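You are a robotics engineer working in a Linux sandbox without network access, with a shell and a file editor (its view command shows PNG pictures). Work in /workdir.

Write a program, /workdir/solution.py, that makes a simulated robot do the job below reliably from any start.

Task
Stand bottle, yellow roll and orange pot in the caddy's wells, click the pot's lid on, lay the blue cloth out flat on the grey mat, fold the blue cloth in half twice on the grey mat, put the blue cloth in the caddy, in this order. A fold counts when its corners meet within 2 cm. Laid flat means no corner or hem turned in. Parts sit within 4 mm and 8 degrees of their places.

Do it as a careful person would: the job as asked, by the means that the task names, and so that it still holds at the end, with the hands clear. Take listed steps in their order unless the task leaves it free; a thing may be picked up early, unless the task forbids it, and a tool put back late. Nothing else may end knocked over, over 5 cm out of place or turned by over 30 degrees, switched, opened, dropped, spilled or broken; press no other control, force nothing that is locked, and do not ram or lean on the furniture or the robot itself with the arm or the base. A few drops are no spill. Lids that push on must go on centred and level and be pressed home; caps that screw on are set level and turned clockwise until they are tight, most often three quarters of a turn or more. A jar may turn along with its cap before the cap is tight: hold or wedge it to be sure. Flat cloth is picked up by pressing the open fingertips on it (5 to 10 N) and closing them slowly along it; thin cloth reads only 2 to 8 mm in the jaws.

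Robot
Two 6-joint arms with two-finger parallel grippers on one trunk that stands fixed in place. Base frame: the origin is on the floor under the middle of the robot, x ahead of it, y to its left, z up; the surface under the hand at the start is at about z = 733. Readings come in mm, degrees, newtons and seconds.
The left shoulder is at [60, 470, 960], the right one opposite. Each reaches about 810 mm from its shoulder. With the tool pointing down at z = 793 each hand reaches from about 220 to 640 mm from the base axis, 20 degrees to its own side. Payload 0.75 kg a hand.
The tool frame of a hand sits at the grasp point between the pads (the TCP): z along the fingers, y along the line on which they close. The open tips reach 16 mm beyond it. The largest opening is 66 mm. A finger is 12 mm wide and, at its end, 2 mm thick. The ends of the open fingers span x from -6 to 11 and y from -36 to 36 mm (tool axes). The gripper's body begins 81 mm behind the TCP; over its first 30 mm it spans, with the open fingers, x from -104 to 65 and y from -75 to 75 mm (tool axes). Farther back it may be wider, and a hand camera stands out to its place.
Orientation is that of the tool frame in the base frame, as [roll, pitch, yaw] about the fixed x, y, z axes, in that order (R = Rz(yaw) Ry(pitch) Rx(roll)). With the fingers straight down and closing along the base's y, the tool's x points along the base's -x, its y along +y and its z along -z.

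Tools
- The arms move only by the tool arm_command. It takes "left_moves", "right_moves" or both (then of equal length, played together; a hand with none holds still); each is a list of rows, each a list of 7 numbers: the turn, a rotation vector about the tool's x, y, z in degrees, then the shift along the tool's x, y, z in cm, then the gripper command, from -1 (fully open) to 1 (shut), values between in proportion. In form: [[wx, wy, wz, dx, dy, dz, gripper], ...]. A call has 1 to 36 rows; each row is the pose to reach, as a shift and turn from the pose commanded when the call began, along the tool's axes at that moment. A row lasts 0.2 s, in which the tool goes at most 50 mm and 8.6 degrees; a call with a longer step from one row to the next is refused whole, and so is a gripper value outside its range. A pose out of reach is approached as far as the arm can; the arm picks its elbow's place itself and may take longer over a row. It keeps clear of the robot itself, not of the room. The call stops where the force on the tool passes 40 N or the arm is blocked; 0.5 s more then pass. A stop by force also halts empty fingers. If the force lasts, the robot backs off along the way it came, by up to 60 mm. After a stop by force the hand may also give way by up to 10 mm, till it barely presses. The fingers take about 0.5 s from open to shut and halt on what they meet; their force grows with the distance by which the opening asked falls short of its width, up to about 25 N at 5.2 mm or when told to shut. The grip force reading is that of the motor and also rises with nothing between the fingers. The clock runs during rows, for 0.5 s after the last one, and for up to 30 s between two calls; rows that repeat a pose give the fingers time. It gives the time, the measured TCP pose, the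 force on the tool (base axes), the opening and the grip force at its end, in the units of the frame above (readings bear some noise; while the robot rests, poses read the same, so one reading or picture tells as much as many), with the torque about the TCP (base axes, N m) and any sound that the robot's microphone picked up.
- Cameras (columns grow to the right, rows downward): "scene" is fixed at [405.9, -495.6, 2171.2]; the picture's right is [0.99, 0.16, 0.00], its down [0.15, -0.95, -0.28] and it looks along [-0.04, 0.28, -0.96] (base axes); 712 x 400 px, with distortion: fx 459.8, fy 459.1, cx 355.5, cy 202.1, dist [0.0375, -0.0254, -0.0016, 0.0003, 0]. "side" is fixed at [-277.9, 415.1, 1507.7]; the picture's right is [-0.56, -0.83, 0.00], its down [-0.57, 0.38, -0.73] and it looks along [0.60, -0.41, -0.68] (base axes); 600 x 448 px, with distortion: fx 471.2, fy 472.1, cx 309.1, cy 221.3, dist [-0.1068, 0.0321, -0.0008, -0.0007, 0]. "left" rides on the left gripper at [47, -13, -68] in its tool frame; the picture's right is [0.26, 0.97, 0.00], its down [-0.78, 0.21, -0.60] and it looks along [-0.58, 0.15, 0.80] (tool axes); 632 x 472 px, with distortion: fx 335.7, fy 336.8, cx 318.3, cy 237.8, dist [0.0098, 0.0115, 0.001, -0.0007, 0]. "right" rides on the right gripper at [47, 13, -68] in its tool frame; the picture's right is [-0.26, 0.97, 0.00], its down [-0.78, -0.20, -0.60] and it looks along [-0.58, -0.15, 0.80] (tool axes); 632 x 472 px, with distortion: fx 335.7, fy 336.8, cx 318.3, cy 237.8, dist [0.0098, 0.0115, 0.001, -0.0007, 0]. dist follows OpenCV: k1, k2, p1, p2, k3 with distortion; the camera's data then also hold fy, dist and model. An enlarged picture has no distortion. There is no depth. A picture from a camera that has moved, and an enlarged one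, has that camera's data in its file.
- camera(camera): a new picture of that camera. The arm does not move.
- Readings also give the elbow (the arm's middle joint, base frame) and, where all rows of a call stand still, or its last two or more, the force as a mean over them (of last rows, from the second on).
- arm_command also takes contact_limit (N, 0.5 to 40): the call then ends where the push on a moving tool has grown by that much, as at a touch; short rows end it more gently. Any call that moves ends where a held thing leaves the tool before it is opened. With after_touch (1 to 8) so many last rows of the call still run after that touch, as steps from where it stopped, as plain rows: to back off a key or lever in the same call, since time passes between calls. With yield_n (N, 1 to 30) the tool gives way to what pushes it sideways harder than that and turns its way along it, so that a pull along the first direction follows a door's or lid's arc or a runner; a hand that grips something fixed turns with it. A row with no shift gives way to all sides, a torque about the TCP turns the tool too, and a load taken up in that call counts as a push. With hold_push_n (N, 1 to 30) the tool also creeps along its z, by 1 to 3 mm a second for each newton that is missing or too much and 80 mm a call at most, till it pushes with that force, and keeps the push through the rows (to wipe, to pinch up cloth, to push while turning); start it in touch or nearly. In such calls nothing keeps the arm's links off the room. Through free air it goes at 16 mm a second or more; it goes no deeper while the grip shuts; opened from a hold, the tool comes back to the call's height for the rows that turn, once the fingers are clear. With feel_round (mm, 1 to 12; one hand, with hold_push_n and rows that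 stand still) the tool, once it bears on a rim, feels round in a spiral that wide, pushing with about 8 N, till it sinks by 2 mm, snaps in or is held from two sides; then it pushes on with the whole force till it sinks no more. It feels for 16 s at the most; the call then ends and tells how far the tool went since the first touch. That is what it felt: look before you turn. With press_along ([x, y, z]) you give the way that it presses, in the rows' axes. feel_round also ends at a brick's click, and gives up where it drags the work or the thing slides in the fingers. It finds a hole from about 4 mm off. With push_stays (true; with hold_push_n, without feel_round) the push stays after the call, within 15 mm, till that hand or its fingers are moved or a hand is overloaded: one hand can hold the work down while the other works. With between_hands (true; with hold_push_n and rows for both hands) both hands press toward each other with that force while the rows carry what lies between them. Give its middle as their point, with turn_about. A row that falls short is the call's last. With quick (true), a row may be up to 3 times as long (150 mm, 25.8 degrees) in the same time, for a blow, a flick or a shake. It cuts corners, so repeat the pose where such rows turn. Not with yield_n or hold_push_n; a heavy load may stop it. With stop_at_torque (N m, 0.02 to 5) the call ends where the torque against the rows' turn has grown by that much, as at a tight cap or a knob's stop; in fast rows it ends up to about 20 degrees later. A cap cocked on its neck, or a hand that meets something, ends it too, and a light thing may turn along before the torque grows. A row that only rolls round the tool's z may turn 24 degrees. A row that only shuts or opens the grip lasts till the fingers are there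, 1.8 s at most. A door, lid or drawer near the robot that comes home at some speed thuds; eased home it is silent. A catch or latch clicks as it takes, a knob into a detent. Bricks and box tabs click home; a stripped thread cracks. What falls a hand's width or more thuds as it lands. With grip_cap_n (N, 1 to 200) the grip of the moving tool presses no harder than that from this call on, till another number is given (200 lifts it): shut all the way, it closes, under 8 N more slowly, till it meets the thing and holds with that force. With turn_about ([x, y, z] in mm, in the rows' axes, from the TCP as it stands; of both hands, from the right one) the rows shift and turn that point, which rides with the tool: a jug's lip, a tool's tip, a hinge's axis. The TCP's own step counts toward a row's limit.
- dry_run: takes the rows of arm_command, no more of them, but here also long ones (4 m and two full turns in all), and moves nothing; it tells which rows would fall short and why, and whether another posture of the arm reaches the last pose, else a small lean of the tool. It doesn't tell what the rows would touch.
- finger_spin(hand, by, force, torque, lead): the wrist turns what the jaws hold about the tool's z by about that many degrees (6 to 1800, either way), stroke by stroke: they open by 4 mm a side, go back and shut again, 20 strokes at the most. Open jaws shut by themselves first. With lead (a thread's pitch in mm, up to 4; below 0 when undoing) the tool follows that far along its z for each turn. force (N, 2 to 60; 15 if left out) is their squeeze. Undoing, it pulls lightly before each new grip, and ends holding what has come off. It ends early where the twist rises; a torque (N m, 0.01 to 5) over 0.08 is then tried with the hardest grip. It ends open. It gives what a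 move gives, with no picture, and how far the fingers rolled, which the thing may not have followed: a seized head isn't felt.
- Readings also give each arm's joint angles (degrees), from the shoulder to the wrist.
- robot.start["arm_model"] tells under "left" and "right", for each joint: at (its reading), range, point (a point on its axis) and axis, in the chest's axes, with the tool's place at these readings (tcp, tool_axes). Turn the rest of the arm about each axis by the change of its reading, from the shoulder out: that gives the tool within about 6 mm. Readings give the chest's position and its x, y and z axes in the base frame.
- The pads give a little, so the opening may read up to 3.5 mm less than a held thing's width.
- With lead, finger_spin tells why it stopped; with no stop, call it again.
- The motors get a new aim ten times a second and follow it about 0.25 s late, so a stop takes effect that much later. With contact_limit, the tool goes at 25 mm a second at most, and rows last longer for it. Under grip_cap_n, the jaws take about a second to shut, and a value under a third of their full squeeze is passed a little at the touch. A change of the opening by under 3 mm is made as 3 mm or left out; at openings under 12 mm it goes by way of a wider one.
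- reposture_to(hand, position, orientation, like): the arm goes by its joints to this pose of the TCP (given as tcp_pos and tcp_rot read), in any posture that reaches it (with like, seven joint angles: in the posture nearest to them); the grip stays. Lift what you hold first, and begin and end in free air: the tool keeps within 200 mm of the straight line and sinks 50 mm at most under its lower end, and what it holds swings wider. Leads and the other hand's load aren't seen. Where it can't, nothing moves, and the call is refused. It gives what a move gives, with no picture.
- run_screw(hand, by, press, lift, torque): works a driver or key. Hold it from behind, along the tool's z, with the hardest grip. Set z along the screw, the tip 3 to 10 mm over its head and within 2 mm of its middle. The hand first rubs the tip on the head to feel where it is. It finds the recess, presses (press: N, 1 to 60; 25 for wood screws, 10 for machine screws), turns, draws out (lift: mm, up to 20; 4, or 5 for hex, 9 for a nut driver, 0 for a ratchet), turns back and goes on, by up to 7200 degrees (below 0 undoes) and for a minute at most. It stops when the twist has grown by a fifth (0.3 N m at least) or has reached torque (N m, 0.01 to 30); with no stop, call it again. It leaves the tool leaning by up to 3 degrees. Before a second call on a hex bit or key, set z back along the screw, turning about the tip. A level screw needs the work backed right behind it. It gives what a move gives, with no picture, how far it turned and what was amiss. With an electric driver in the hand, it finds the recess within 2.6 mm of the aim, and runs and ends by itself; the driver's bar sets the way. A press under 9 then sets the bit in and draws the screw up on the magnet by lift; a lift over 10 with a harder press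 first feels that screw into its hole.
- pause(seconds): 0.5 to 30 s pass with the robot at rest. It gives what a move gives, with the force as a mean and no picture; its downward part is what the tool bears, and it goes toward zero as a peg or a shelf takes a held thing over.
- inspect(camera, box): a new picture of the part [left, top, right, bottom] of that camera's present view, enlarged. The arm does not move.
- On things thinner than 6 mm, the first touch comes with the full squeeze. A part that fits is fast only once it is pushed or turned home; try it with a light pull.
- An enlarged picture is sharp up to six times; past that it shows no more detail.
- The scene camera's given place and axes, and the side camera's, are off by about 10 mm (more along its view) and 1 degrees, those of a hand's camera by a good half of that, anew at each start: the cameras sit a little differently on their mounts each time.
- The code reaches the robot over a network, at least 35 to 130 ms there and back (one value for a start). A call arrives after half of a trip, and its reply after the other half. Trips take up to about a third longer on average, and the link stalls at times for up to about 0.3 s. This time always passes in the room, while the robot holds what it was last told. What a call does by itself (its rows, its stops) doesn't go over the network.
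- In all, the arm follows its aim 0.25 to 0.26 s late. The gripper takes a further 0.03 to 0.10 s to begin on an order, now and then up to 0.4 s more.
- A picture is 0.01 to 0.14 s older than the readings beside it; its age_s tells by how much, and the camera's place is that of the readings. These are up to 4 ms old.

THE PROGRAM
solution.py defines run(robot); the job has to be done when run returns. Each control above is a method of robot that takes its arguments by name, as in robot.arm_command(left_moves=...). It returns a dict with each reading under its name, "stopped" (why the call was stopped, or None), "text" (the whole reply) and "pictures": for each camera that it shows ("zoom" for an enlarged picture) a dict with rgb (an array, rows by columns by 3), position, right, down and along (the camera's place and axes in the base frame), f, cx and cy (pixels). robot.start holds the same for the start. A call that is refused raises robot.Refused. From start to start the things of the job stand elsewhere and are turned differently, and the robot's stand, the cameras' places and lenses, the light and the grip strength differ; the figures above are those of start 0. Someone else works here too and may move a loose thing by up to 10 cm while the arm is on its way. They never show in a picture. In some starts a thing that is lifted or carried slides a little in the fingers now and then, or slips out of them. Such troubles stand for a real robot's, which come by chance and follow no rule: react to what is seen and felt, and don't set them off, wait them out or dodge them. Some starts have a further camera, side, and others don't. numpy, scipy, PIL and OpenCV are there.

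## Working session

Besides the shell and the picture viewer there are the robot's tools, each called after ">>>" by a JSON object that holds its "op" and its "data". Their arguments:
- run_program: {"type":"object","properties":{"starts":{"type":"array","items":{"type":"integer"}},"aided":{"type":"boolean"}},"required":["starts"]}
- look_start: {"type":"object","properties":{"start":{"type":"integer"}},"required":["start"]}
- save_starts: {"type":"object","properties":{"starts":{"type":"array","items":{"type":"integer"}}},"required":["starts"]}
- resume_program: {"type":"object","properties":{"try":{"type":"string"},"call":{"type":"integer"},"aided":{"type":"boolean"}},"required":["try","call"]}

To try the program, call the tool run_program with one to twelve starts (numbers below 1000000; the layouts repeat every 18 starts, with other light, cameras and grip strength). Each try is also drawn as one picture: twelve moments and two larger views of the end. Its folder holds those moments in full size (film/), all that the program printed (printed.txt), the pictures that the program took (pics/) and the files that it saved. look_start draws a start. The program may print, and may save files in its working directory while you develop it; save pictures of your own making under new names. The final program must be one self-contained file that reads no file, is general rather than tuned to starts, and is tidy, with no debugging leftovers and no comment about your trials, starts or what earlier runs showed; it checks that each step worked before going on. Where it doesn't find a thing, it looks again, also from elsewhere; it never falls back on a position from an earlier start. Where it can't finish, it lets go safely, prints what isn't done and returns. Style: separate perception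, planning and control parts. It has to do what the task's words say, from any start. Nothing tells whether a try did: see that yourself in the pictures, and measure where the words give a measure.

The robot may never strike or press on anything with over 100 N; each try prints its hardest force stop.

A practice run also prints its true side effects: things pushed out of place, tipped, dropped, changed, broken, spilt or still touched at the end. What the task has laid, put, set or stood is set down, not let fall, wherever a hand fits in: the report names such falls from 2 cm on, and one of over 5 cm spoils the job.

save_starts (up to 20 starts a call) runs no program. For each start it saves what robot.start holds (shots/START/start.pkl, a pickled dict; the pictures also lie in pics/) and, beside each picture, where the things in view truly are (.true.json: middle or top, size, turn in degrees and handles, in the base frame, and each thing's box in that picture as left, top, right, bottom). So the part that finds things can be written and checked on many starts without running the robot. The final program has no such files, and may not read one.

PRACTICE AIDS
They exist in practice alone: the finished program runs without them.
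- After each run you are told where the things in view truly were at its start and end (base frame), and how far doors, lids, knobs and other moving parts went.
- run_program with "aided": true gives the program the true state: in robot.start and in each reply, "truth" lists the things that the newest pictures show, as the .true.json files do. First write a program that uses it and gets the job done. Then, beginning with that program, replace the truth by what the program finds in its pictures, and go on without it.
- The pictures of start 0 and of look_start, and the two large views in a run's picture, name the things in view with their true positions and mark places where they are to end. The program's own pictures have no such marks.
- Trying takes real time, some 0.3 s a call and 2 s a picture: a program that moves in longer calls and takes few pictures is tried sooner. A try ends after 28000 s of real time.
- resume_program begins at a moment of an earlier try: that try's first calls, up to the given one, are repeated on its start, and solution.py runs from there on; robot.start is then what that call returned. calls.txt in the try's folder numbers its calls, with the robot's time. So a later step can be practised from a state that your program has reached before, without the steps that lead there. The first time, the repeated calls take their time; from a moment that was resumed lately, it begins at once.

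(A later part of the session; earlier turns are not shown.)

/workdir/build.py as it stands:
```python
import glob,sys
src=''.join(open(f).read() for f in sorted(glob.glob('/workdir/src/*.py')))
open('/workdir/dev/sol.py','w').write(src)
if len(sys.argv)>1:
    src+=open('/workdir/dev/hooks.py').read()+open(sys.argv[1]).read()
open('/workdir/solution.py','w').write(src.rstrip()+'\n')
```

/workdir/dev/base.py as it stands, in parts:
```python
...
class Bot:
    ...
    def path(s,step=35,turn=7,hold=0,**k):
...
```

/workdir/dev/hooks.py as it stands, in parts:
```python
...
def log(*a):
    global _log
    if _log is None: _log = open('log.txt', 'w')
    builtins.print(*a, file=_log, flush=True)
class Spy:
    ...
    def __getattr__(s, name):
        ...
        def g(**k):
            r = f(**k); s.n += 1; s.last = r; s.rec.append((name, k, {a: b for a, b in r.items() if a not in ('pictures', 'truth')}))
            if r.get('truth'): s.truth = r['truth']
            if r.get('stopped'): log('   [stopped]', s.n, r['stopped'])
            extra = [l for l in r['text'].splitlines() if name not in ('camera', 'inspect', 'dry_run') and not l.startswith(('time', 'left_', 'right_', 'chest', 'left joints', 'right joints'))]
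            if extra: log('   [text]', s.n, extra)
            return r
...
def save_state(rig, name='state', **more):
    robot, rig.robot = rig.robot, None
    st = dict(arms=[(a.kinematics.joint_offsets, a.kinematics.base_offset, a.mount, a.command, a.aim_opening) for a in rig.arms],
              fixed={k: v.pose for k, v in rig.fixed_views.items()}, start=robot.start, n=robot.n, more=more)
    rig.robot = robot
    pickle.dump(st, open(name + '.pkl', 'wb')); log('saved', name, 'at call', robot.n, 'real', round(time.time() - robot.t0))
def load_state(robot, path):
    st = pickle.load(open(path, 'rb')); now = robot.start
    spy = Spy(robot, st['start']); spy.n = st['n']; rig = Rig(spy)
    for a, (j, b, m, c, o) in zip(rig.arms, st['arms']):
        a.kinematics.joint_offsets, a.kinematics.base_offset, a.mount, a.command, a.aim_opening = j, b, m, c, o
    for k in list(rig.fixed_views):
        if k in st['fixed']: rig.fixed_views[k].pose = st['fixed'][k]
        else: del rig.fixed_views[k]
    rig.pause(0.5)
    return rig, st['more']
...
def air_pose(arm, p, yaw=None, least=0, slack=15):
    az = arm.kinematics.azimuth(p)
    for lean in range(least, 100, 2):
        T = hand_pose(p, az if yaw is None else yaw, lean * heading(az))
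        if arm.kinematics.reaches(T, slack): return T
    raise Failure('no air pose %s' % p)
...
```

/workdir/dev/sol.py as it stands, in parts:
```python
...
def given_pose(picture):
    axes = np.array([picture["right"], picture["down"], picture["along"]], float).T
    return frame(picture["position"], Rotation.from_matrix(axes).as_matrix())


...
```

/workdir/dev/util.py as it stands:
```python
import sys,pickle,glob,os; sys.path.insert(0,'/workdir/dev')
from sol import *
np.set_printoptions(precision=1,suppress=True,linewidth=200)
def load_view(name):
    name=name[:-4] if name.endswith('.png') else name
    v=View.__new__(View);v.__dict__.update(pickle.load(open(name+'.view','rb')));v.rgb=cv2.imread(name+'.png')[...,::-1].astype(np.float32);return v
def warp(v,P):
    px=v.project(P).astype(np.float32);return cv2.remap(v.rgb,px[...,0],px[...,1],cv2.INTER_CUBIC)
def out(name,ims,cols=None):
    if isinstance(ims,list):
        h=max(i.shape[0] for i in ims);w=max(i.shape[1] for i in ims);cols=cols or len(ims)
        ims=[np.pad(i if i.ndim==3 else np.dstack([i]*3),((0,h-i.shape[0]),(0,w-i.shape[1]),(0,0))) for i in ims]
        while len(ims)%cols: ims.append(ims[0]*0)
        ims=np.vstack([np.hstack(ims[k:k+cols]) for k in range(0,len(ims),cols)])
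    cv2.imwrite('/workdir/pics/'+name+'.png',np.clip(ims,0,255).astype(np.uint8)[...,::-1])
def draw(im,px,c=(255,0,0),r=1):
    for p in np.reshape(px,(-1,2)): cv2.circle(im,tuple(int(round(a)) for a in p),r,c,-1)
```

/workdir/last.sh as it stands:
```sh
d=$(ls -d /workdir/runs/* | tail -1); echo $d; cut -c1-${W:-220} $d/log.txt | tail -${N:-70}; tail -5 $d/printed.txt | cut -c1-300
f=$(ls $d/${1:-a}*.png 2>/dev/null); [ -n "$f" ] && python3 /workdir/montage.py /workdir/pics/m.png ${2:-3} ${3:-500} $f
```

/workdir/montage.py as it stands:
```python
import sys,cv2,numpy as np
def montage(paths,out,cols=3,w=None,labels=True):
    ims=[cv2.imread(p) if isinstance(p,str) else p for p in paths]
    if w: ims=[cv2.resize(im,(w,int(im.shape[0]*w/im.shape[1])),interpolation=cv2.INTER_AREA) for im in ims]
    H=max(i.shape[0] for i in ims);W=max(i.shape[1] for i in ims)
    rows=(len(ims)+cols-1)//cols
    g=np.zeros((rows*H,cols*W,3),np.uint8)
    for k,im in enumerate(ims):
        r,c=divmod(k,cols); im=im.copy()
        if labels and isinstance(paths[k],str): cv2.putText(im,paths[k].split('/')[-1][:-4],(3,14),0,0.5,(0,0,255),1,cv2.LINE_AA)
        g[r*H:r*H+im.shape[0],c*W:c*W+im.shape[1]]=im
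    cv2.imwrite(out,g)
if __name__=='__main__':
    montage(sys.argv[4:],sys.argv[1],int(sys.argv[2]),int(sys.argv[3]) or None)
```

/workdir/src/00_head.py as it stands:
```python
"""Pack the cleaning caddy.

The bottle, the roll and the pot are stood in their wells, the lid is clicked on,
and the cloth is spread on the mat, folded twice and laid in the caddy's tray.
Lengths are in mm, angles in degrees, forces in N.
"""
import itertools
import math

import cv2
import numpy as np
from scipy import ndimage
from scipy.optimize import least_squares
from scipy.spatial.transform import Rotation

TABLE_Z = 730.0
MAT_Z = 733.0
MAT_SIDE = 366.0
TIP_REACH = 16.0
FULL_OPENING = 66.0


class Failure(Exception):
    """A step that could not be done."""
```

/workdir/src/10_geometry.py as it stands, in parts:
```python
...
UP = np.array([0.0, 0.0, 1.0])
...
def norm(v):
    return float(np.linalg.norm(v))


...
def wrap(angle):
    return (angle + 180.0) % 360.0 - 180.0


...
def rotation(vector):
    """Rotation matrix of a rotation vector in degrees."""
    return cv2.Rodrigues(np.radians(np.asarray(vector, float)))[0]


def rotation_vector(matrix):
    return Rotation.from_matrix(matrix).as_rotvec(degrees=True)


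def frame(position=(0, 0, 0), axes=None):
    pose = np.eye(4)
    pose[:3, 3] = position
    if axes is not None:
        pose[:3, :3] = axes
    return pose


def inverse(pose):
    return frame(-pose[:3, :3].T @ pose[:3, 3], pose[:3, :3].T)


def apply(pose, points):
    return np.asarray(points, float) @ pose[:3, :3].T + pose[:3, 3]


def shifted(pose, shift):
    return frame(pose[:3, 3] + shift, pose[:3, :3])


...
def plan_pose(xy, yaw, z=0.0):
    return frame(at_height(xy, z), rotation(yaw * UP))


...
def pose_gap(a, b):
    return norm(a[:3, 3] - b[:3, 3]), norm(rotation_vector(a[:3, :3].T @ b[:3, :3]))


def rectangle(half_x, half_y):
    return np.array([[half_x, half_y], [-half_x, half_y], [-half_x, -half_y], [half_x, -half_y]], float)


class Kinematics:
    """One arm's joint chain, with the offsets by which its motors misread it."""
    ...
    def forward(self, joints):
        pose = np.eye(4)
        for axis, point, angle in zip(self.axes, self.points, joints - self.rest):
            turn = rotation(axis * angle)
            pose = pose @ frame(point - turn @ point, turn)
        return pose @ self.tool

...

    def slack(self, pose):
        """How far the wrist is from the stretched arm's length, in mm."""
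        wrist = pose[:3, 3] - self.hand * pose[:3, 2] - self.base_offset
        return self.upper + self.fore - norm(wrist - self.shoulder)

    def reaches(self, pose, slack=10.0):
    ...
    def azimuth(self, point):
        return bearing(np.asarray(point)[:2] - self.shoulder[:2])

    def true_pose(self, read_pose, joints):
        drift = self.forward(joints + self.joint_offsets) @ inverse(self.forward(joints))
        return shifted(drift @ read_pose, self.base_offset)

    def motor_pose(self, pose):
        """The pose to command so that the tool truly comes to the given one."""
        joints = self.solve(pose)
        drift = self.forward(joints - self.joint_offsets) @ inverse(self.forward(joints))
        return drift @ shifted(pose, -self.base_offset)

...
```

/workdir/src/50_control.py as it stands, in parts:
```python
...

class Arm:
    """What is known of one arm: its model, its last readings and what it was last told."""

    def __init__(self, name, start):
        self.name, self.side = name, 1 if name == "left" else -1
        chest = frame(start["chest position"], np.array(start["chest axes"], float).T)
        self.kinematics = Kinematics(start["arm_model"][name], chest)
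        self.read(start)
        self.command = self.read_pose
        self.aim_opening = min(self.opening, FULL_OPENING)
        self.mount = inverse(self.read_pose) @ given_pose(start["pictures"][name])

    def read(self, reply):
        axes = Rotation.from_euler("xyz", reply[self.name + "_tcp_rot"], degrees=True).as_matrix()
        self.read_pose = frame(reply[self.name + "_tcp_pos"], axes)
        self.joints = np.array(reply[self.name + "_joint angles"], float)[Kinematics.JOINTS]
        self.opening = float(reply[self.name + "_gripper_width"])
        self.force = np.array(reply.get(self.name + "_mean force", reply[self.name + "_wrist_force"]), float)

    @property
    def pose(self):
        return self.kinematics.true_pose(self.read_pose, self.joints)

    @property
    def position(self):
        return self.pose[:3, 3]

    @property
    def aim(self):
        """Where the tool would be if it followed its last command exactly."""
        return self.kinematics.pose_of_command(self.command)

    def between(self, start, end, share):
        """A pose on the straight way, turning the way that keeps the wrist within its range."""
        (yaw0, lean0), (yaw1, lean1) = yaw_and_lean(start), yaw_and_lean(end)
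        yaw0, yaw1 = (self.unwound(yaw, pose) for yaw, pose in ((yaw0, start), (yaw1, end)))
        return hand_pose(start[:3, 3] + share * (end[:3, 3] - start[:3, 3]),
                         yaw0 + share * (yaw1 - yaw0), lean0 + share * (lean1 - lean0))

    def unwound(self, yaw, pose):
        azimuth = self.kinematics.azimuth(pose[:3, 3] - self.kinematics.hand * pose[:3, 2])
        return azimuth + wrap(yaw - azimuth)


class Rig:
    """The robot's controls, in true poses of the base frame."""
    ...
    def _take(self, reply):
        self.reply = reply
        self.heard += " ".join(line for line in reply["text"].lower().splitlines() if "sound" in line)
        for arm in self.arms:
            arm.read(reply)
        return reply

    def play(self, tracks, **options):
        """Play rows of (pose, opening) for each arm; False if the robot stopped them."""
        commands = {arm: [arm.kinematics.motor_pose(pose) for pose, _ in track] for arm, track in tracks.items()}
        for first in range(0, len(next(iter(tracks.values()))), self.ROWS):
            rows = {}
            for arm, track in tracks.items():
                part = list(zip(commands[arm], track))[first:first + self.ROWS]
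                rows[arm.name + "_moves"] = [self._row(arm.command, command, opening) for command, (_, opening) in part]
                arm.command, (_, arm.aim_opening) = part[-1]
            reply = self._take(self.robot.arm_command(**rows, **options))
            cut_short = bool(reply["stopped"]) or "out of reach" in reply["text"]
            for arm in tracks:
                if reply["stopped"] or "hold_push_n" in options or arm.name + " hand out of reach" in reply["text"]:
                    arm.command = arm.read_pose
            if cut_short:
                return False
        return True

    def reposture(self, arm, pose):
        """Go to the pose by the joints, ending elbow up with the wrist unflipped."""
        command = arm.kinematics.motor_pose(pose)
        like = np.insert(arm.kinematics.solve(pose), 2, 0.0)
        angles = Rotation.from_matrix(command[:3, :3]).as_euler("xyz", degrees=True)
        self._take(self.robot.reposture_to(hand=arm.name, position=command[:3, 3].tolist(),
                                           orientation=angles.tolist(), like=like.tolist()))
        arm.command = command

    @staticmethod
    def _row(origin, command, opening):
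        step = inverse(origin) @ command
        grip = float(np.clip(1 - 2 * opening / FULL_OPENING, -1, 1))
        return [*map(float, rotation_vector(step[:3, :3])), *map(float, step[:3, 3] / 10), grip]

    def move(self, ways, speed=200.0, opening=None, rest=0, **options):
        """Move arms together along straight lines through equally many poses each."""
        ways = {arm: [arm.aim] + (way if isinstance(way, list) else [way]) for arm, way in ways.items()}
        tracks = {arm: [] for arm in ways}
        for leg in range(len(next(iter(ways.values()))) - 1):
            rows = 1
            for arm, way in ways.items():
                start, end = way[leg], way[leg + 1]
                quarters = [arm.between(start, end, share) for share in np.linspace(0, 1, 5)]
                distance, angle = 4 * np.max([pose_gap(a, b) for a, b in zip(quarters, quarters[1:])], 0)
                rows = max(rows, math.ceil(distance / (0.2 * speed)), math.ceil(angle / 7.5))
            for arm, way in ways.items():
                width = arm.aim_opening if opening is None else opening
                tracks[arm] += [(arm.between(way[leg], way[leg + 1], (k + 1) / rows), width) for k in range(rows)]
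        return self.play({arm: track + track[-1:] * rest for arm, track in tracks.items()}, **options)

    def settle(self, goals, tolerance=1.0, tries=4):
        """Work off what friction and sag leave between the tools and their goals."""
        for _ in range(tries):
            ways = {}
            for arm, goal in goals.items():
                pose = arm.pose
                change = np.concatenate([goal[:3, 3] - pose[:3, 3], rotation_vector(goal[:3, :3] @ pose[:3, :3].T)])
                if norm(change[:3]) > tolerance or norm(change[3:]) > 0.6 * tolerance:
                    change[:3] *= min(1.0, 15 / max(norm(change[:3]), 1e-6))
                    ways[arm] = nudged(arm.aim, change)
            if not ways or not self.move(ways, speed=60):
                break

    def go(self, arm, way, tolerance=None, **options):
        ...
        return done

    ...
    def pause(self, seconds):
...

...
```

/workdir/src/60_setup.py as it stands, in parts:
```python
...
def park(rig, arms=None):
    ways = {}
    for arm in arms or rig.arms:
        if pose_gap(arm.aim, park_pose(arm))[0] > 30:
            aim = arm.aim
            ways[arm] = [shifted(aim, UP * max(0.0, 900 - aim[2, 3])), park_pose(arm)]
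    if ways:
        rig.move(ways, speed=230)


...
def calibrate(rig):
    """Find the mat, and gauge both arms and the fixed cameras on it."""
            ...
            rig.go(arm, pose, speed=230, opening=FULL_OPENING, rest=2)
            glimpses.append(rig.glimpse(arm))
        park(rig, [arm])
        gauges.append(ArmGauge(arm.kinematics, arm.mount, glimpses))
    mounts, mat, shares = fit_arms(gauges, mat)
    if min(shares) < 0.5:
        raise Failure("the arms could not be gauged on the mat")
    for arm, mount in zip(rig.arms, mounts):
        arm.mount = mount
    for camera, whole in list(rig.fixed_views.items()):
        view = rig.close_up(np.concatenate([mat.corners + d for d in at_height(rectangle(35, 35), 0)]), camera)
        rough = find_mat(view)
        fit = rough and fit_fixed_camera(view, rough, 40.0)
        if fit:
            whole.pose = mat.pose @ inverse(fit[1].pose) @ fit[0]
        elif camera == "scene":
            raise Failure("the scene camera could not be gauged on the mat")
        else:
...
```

View /workdir/pics/m.png

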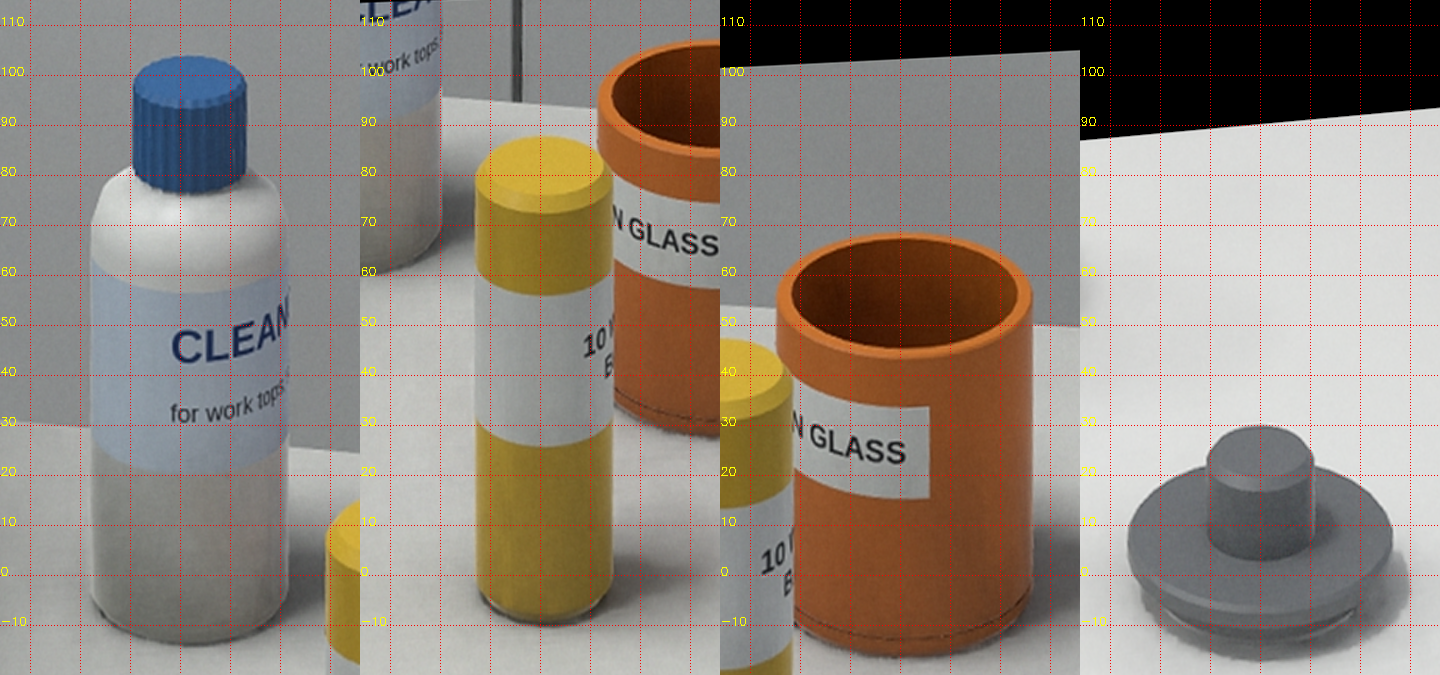

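View /workdir/pics/m2.png

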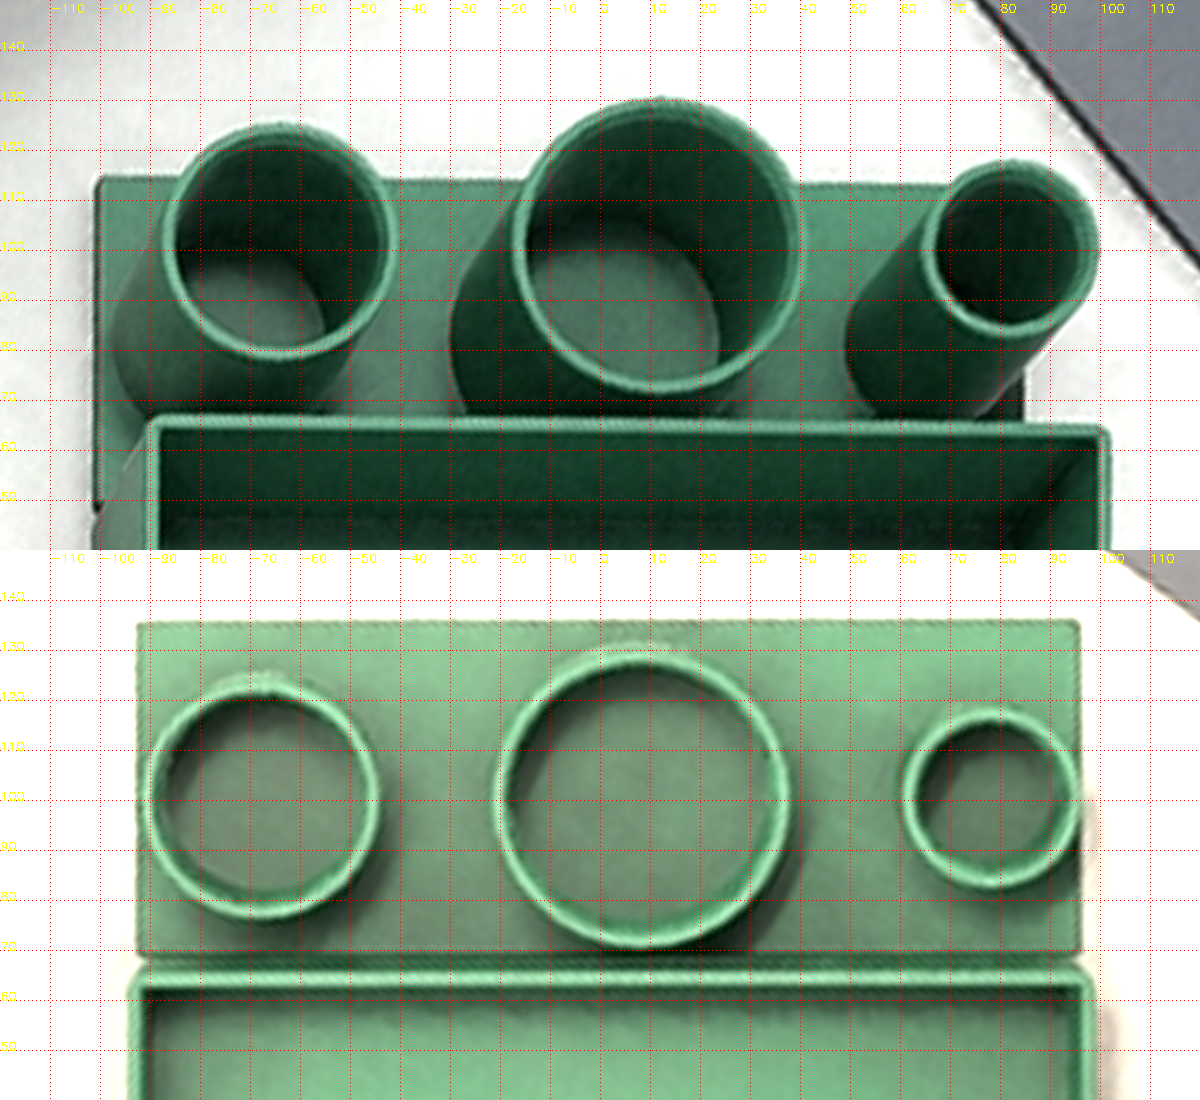

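```bash
cd /workdir; python3 - <<'E'
s=open('src/10_geometry.py').read()
a=s.index('    def motor_pose(self, pose):');b=s.index('# ====',a) if '# ====' in s[a:] else len(s)
s=s[:a]+'''    def motor_pose(self, pose, lead=0.0):
        """The pose to command for the given true one, with the joints led on by some degrees."""
        joints = self.solve(pose)
        drift = self.forward(joints - self.joint_offsets + lead) @ inverse(self.forward(joints))
        return drift @ shifted(pose, -self.base_offset)


'''
s=s.replace('''def rectangle(half_x''','''def blend(a, b, share):
    turn = rotation(share * rotation_vector(b[:3, :3] @ a[:3, :3].T))
    return frame(a[:3, 3] + share * (b[:3, 3] - a[:3, 3]), turn @ a[:3, :3])


def rectangle(half_x''')
s=s.replace('''    def slack(self, pose):
        """How far the wrist is from the stretched arm's length, in mm."""
        wrist = pose[:3, 3] - self.hand * pose[:3, 2] - self.base_offset
        return self.upper + self.fore - norm(wrist - self.shoulder)
''','''    def shoulder_to_wrist(self, pose):
        return pose[:3, 3] - self.hand * pose[:3, 2] - self.base_offset - self.shoulder

    def slack(self, pose):
        """How far the wrist is from the stretched arm's length, in mm."""
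        return self.upper + self.fore - norm(self.shoulder_to_wrist(pose))
''')
open('src/10_geometry.py','w').write(s)

s=open('src/50_control.py').read()
a=s.index('class Arm:');b=s.index('    def between(')
s=s[:a]+'''class Arm:
    """What is known of one arm: its model, its last readings and what it was last told."""

    def __init__(self, name, start):
        self.name, self.side = name, 1 if name == "left" else -1
        chest = frame(start["chest position"], np.array(start["chest axes"], float).T)
        self.kinematics = Kinematics(start["arm_model"][name], chest)
        self.read(start)
        self.start_afresh(self.read_pose)
        self.aim_opening = min(self.opening, FULL_OPENING)
        self.mount = inverse(self.read_pose) @ given_pose(start["pictures"][name])

    def read(self, reply):
        axes = Rotation.from_euler("xyz", reply[self.name + "_tcp_rot"], degrees=True).as_matrix()
        self.read_pose = frame(reply[self.name + "_tcp_pos"], axes)
        self.joints = np.array(reply[self.name + "_joint angles"], float)[Kinematics.JOINTS]
        self.opening = float(reply[self.name + "_gripper_width"])
        self.force = np.array(reply.get(self.name + "_mean force", reply[self.name + "_wrist_force"]), float)

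    @property
    def pose(self):
        return self.kinematics.true_pose(self.read_pose, self.joints)

    @property
    def position(self):
        return self.pose[:3, 3]

    @property
    def tips(self):
        return apply(self.pose, TIPS)

    def start_afresh(self, command):
        """The motors have been given a new aim by something else than rows."""
        self.command, self.aim = command, self.pose
        self.drive, self.bias = np.zeros(6), np.zeros(6)

    def next_command(self, pose):
        """The command that takes the tool on to the pose, each joint led by what friction holds it back."""
        solve = self.kinematics.solve
        self.drive = np.clip(self.drive + wrap(solve(pose) - solve(self.aim)) / 0.12, -1, 1)
        self.aim = pose
        lever = norm(self.kinematics.shoulder_to_wrist(pose)[:2])
        friction = np.array([0.24, 0.08 + 0.001 * lever, 0.3, 0.12, 0.04, 0.26])
        return self.kinematics.motor_pose(pose, self.drive * friction + self.bias)

    def learn_sag(self):
        """In free air, what the tool lacks of its aim is added to the commands to come."""
        error = wrap(self.kinematics.solve(self.aim) - self.kinematics.solve(self.pose))
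        self.bias, self.aim = np.clip(self.bias + error, -2.5, 2.5), self.pose

'''+s[b:]
a=s.index('    def play(');b=s.index('    def reposture(')
s=s[:a]+'''    def play(self, tracks, pressing=False, **options):
        """Play rows of (pose, opening) for each arm; False if the robot cut them short."""
        rows = self._within_row_limits({arm: [(arm.next_command(pose), opening) for pose, opening in track]
                                        for arm, track in tracks.items()})
        for first in range(0, len(next(iter(rows.values()))), self.ROWS):
            moves = {}
            for arm, commands in rows.items():
                part = commands[first:first + self.ROWS]
                moves[arm.name + "_moves"] = [self._row(arm.command, *row) for row in part]
                arm.command, arm.aim_opening = part[-1]
            reply = self._take(self.robot.arm_command(**moves, **options))
            if reply["stopped"] or "out of reach" in reply["text"]:
                for arm in tracks:
                    arm.start_afresh(arm.read_pose)
                return False
        for arm in tracks:
            if "hold_push_n" in options:
                arm.start_afresh(arm.read_pose)
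            elif not pressing:
                arm.learn_sag()
        return True

    @staticmethod
    def _within_row_limits(rows):
        short = {arm: [] for arm in rows}
        for k in range(len(next(iter(rows.values())))):
            steps = {arm: (rows[arm][k - 1][0] if k else arm.command, *rows[arm][k]) for arm in rows}
            count = max(1, math.ceil(max(max(np.divide(pose_gap(a, b), (48.0, 8.3))) for a, b, _ in steps.values())))
            for arm, (a, b, opening) in steps.items():
                short[arm] += [(blend(a, b, (n + 1) / count), opening) for n in range(count)]
        return short

'''+s[b:]
s=s.replace("        arm.command = command\n","        arm.start_afresh(command)\n")
s=s.replace("math.ceil(angle / 7.5))","math.ceil(angle / 7.0))")
a=s.index('    def settle(');b=s.index('    def go(')
s=s[:a]+'''    def settle(self, goals, tolerance=1.0, tries=4):
        """Work off what friction and sag leave between the tools and their goals."""
        for _ in range(tries):
            ways = {arm: goal for arm, goal in goals.items()
                    if max(np.divide(pose_gap(arm.pose, goal), (1.0, 0.6))) > tolerance}
            if not ways or not self.move(ways, speed=60, rest=2):
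                break

'''+s[b:]
open('src/50_control.py','w').write(s)
s=open('src/00_head.py').read()
s=s.replace("FULL_OPENING = 66.0\n","TIPS = np.array([1.1, 0.0, TIP_REACH])\nFULL_OPENING = 66.0\n")
open('src/00_head.py','w').write(s)
s=open('src/60_setup.py').read()
s=s.replace("        arm.mount = mount\n","        arm.mount, arm.aim = mount, arm.pose\n").replace("speed=230","speed=200")
open('src/60_setup.py','w').write(s)
s=open('dev/hooks.py').read()
s=s.replace("a.mount, a.command, a.aim_opening)","a.mount, a.command, a.aim_opening, a.aim, a.drive, a.bias)")
s=s.replace("for a, (j, b, m, c, o) in zip","for a, v in zip").replace("a.command, a.aim_opening = j, b, m, c, o","a.command, a.aim_opening, a.aim, a.drive, a.bias = v")
s=s.replace("('time', 'left_', 'right_', 'chest', 'left joints', 'right joints')","('time', 'left_', 'right_', 'chest', 'left joints', 'right joints')")
open('dev/hooks.py','w').write(s)
E
cat > dev/e7.py <<'E'
def run(robot):
    robot=Spy(robot);rig=Rig(robot);rng=np.random.default_rng(0);np.set_printoptions(precision=1)
    mat=calibrate(rig);save_state(rig,mat=(mat.centre,mat.yaw))
    for i in range(6):
        ways={}
        for a in rig.arms:
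            p=[rng.uniform(280,560),a.side*rng.uniform(130,400),rng.uniform(920,950)]
            ways[a]=air_pose(a,p,yaw=a.kinematics.azimuth(p)+rng.uniform(-70,70),slack=20)
        def err(w): return [np.r_[a.pose[:3,3]-T[:3,3],pose_gap(a.pose,T)[1]] for a,T in w.items()]
        rig.move(ways,rest=2);log('far ',*err(ways))
        for k in range(3): rig.move(ways,rest=2);log(' set',*err(ways))
        for k in range(2):
            ways={a:shifted(T,-UP*16) for a,T in ways.items()};rig.move(ways,speed=40,rest=2);log(' dwn',*err(ways))
        rig.pause(2);log(' crp',*err(ways))
E
python3 build.py dev/e7.py
python3 - <<'E'
import sys; sys.path.insert(0,'/workdir/dev')
from util import *
import json
for s in range(18):
    T=json.load(open('shots/%d/pics/000_scene.true.json'%s));T=T if isinstance(T,list) else T['things']
    c=[t for t in T if t['name']=='caddy' and 'centre' in t][0];m=[t for t in T if t['name']=='grey mat'][0]
    P=plan_pose(c['centre'],c['yaw']);W=apply(P,[[-71,98,0],[6,98,0],[77,98,0]])[:,:2]
    print(s,'mat',m['top'][:2],'caddy',c['centre'][:2],c['yaw'],np.linalg.norm(W-[60,-470],axis=1),[t['centre'][:2] for n in('small cleaner bottle','bag roll','shard pot','shard pot lid') for t in T if t['name']==n])
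st=pickle.load(open('shots/0/start.pkl','rb'));print(st['arm_model']['right']['range'])
E
```

```text
0 mat [425.0, 29.0] caddy [440.0, -356.0] -39.0 [452.2 483.7 521.1] [[367.0, 453.0], [440.0, 281.0], [304.0, 262.0], [317.0, 370.0]]
1 mat [475.0, 29.0] caddy [464.0, -336.0] 50.0 [317.2 389.1 456.9] [[307.0, 428.0], [372.0, 295.0], [396.0, 380.0], [486.0, 284.0]]
2 mat [475.0, 29.0] caddy [476.0, -285.0] 93.0 [339.8 368.2 405.7] [[351.0, 305.0], [495.0, 275.0], [299.0, 460.0], [477.0, 379.0]]
3 mat [475.0, 29.0] caddy [462.0, -341.0] -133.0 [534.4 473.1 421.2] [[471.0, 261.0], [298.0, 237.0], [369.0, 391.0], [316.0, 305.0]]
4 mat [425.0, -71.0] caddy [445.0, -422.0] 124.0 [349.7 300.4 266.9] [[378.0, 152.0], [413.0, 332.0], [305.0, 357.0], [272.0, 180.0]]
5 mat [475.0, 29.0] caddy [443.0, -340.0] -152.0 [497.7 425.7 361.1] [[368.0, 323.0], [274.0, 260.0], [482.0, 295.0], [417.0, 432.0]]
6 mat [475.0, 29.0] caddy [488.0, -302.0] 7.0 [430.4 498.8 563.9] [[296.0, 445.0], [469.0, 248.0], [319.0, 368.0], [351.0, 276.0]]
7 mat [475.0, 29.0] caddy [450.0, -379.0] 107.0 [317.1 302.3 305.7] [[422.0, 279.0], [489.0, 310.0], [323.0, 382.0], [498.0, 399.0]]
8 mat [475.0, 29.0] caddy [515.0, -335.0] 37.0 [379.8 455.7 526. ] [[411.0, 319.0], [332.0, 289.0], [301.0, 433.0], [457.0, 411.0]]
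9 mat [475.0, 29.0] caddy [385.0, -305.0] -6.0 [378.  430.1 484.1] [[314.0, 317.0], [297.0, 413.0], [380.0, 427.0], [409.0, 301.0]]
10 mat [425.0, -21.0] caddy [449.0, -357.0] 177.0 [454.9 378.2 307.6] [[409.0, 275.0], [437.0, 219.0], [292.0, 337.0], [422.0, 394.0]]
11 mat [475.0, 29.0] caddy [456.0, -300.0] -69.0 [535.9 528.7 532. ] [[308.0, 293.0], [374.0, 262.0], [438.0, 352.0], [332.0, 414.0]]
12 mat [425.0, -21.0] caddy [421.0, -360.0] -75.0 [482.5 475.2 479.5] [[366.0, 288.0], [270.0, 418.0], [427.0, 373.0], [283.0, 350.0]]
13 mat [475.0, -21.0] caddy [367.0, -350.0] -179.0 [380.4 303.5 232.6] [[335.0, 206.0], [407.0, 223.0], [366.0, 388.0], [480.0, 304.0]]
14 mat [475.0, 29.0] caddy [502.0, -390.0] 112.0 [378.4 352.3 342.1] [[355.0, 399.0], [497.0, 408.0], [370.0, 284.0], [461.0, 327.0]]
15 mat [475.0, 29.0] caddy [454.0, -316.0] 87.0 [305.4 339.3 381.8] [[465.0, 293.0], [428.0, 400.0], [322.0, 249.0], [305.0, 368.0]]
16 mat [525.0, -21.0] caddy [539.0, -390.0] -38.0 [523.5 565.3 610. ] [[439.0, 229.0], [396.0, 352.0], [520.0, 227.0], [538.0, 377.0]]
17 mat [475.0, 29.0] caddy [466.0, -299.0] -92.0 [559.8 529.  509.4] [[450.0, 348.0], [280.0, 289.0], [349.0, 327.0], [317.0, 415.0]]
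[[-175.0, 175.0], [-104.0, 70.0], [0.0, 0.0], [2.0, 178.0], [-175.0, 175.0], [-105.0, 126.0], [-175.0, 175.0]]
```

>>> {"op": "run_program", "data": {"starts": [1], "aided": true}}

```text
start 1: the program ran to its end; ended at 121 s after 72 calls; force stops 0; side effects: none; picture: runs/013_start1/film.png
truly, at the start (base frame, mm): caddy middle [464.0, -336.0, 745.0], turned 50.0 degrees; small cleaner bottle middle [307.0, 428.0, 782.0], turned 63.0 degrees; bag roll middle [372.0, 295.0, 772.0], turned 105.0 degrees; shard pot middle [396.0, 380.0, 760.0], turned -47.0 degrees; shard pot lid middle [486.0, 284.0, 743.0], turned 111.0 degrees; blue cloth middle [630.0, 314.0, 751.0], its own corners [[656.0, 418.0, 731.0], [650.0, 329.0, 731.0], [580.0, 196.0, 734.0], [553.0, 328.0, 731.0]], 26% lying open; grey mat top [475.0, 29.0, 733.0], turned -90.0 degrees; caddy top [491.0, -358.0, 734.0], turned 50.0 degrees
truly, at the end (base frame, mm): caddy middle [464.0, -336.0, 745.0], turned 50.0 degrees; small cleaner bottle middle [307.0, 428.0, 782.0], turned 63.0 degrees; bag roll middle [372.0, 295.0, 772.0], turned 105.0 degrees; shard pot middle [396.0, 380.0, 760.0], turned -47.0 degrees; shard pot lid middle [486.0, 284.0, 743.0], turned 111.0 degrees; blue cloth middle [630.0, 314.0, 751.0], its own corners [[656.0, 418.0, 731.0], [650.0, 329.0, 731.0], [580.0, 196.0, 734.0], [553.0, 328.0, 731.0]], 26% lying open; grey mat top [475.0, 29.0, 733.0], turned -90.0 degrees; caddy top [491.0, -358.0, 734.0], turned 50.0 degrees; blue tablet carton middle [268.0, -555.0, 738.0], turned 3.0 degrees; white order box left lid wing middle [338.0, -673.0, 731.0], turned to 0.0 degrees (shut 90.0, open 0.0); green tablet carton middle [128.0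, -555.0, 738.0], turned -2.0 degrees; leaflet middle [592.0, -770.0, 863.0], turned -90.0 degrees
truly, parts that move: white order box left lid wing turns from 90 (shut) to 0 (open) degrees: 0 at the start, 0 to 0 on the way, 0 at the end
```

```bash
cd /workdir; bash last.sh
```

```text
/workdir/runs/013_start1
saved state at call 30 real 46
far  [ 0.5  2.1 -0.2  0.8] [-3.9 -1.9 -7.9  1.8]
 set [ 0.2 -1.6 -2.   0.4] [-0.   1.9 -0.2  0.3]
 set [-0.5 -0.5  0.1  0.4] [ 1.1 -0.3  0.   0.2]
 set [ 0.7 -0.4  0.2  0.5] [-0.6 -1.5  0.1  0.2]
 dwn [-0.1  1.2  3.2  0.5] [1.3 0.  2.9 0.5]
 dwn [1.7 0.4 1.  0.5] [-0.1  1.2  0.8  0.4]
 crp [1.3 0.8 0.2 0.6] [-0.5  1.2  0.   0.4]
far  [-0.9 -1.4 -1.5  0.4] [-1.7  0.4 -2.2  0.6]
 set [-0.5  0.3 -0.5  0.3] [ 1.6 -2.  -0.9  0.7]
 set [-0.9  0.4 -0.   0.1] [-0.2  0.2  0.7  0.3]
 set [-1.1 -0.4 -0.4  0.3] [-0.3  0.5  0.8  0.2]
 dwn [ 2.  -0.9  1.9  0.5] [0.6 1.3 0.9 0.4]
 dwn [ 0.5  1.4 -0.4  0.2] [ 0.2 -0.9 -0.5  0.4]
 crp [ 0.2  1.4 -0.8  0.3] [-0.  -0.8 -1.   0.3]
far  [-1.7 -0.1 -3.3  0.6] [1.5 0.3 2.  0.6]
 set [ 0.  -1.1 -0.   0.4] [ 0.1 -0.4  0.9  0.3]
 set [-0.2 -0.2  0.2  0.2] [-0.3 -0.3 -1.3  0.3]
 set [ 1.8  0.3 -0.4  0.3] [-0.7  1.2 -1.4  0.3]
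 dwn [-0.6  1.8  3.   0.3] [1.8 0.1 3.6 0.3]
 dwn [ 0.8 -0.2 -0.2  0.5] [ 0.9 -1.  -0.1  0.4]
 crp [ 0.8 -0.2 -1.1  0.4] [ 0.6 -1.2 -0.5  0.4]
far  [ 0.1 -0.1 -2.8  0.7] [-5.6  1.4 -4.1  1.3]
 set [-0.3 -0.2  0.3  0.2] [ 0.4  0.2 -0.5  0.1]
 set [-0.9 -0.1  0.2  0.1] [0.6 0.2 0.2 0.1]
 set [ 0.1 -0.5  1.7  0.1] [ 1.  -1.2  0.2  0.3]
 dwn [-0.1 -0.6  1.   0.7] [1.6 1.6 1.4 0.3]
 dwn [0.6 0.7 0.  0.3] [ 1.  -0.8  0.4  0.4]
 crp [ 0.5  1.  -0.5  0.3] [ 0.7 -0.9 -0.1  0.4]
far  [-0.8 -1.4 -0.7  0.4] [ 0.4  0.2 -1.6  0.5]
 set [-0.1  0.6  1.2  0.2] [-0.8 -0.4 -0.2  0.5]
 set [-0.2 -0.2  1.   0.3] [-1.3  0.5 -0.3  0.3]
 set [ 0.3  0.  -1.6  0.1] [ 0.1 -1.5 -0.1  0.3]
 dwn [0.9 0.2 1.9 0.2] [1.7 2.  1.2 0.4]
 dwn [-0.3  0.8  0.5  0.2] [-0.1 -0.3  1.   0.6]
 crp [-0.7  1.   0.   0.3] [-0.4 -0.4  0.5  0.5]
far  [-1.   1.  -5.9  0.9] [-0.5  0.4 -0.1  0.2]
 set [ 0.  -0.6 -2.4  0.3] [-0.5  0.5 -0.   0.2]
 set [-0.6 -1.1  1.2  0.4] [-0.3 -0.2  0.5  0.3]
 set [1.3 0.5 1.3 0.3] [ 0.2 -1.9 -1.   0.4]
 dwn [0.8 0.5 2.3 0.6] [0.5 2.5 1.  0.6]
 dwn [0.2 0.1 0.1 0.3] [ 0.6  0.1 -0.8  0.4]
 crp [-0.1  0.1 -0.4  0.2] [ 0.3 -0.1 -1.3  0.4]
```

```bash
cd /workdir; cat > dev/e8.py <<'E'
def run(robot):
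    rig,more=load_state(robot,'/workdir/runs/013_start1/state.pkl');D=[]
    Ts={rig.left:air_pose(rig.left,[480,150,900],slack=30),rig.right:air_pose(rig.right,[400,-330,900],slack=30)}
    rig.move(Ts,rest=2)
    q0={a:a.kinematics.solve(a.command) for a in Ts}
    seq=np.r_[np.arange(0,1.5,.15),np.arange(1.5,-1.5,-.15),np.arange(-1.5,1.5,.15),[-1.5,1.2,-.9,.7,-.5,.35,-.2,.1,0,0,0]]
    for d in seq:
        mv={}
        for a in Ts:
            c=a.kinematics.forward(q0[a]+d*np.array([1,1,-1,1,1,1]));r=rig._row(a.command,c,66);mv[a.name+'_moves']=[r]*3;a.command=c
        rig._take(rig.robot.arm_command(**mv))
        D.append([d,*[(a.kinematics.solve(a.read_pose)-q0[a])*np.array([1,1,-1,1,1,1]) for a in Ts]])
    pickle.dump(D,open('loop.pkl','wb'))
E
python3 build.py dev/e8.py
```

```text
(no output)
```

>>> {"op": "resume_program", "data": {"try": "013_start1", "call": 30, "aided": true}}

```text
start 1: the program ran to its end; ended at 122 s after 63 calls; force stops 0; side effects: none; picture: runs/014_start1/film.png
truly, at the start (base frame, mm): caddy middle [464.0, -336.0, 745.0], turned 50.0 degrees; small cleaner bottle middle [307.0, 428.0, 782.0], turned 63.0 degrees; bag roll middle [372.0, 295.0, 772.0], turned 105.0 degrees; shard pot middle [396.0, 380.0, 760.0], turned -47.0 degrees; shard pot lid middle [486.0, 284.0, 743.0], turned 111.0 degrees; blue cloth middle [630.0, 314.0, 751.0], its own corners [[656.0, 418.0, 731.0], [650.0, 329.0, 731.0], [580.0, 196.0, 734.0], [553.0, 328.0, 731.0]], 26% lying open; grey mat top [475.0, 29.0, 733.0], turned -90.0 degrees; caddy top [491.0, -358.0, 734.0], turned 50.0 degrees
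truly, at the end (base frame, mm): caddy middle [464.0, -336.0, 745.0], turned 50.0 degrees; small cleaner bottle middle [307.0, 428.0, 782.0], turned 63.0 degrees; bag roll middle [372.0, 295.0, 772.0], turned 105.0 degrees; shard pot middle [396.0, 380.0, 760.0], turned -47.0 degrees; shard pot lid middle [486.0, 284.0, 743.0], turned 111.0 degrees; blue cloth middle [630.0, 314.0, 751.0], its own corners [[656.0, 418.0, 731.0], [650.0, 329.0, 731.0], [580.0, 196.0, 734.0], [553.0, 328.0, 731.0]], 26% lying open; grey mat top [475.0, 29.0, 733.0], turned -90.0 degrees; caddy top [491.0, -358.0, 734.0], turned 50.0 degrees; blue tablet carton middle [268.0, -555.0, 738.0], turned 3.0 degrees; white order box left lid wing middle [338.0, -673.0, 731.0], turned to 0.0 degrees (shut 90.0, open 0.0); green tablet carton middle [128.0, -555.0, 738.0], turned -2.0 degrees
truly, parts that move: white order box left lid wing turns from 90 (shut) to 0 (open) degrees: 0 at the start, 0 to 0 on the way, 0 at the end
```

```bash
cd /workdir; python3 - <<'E'
import sys; sys.path.insert(0,'/workdir/dev')
from util import *
D=pickle.load(open('runs/014_start1/loop.pkl','rb'));ims=[]
for h in(1,2):
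  for j in range(6):
    im=np.full((260,260,3),255,np.uint8);P=np.array([[d[0],d[h][j]] for d in D]);P[:,1]-=P[10:50,1].mean();px=(P*[75,-75]+130).astype(np.int32)
    for g in np.arange(-1.5,1.6,.5): im[int(130+75*g)]=220;im[:,int(130+75*g)]=220
    cv2.polylines(im,[px[:51]],False,(0,0,255));draw(im,px[:51],(0,0,255),2);draw(im,px[51:],(255,0,0),2);ims.append(im)
out('m',ims,6)
E
```

```text
(no output)
```

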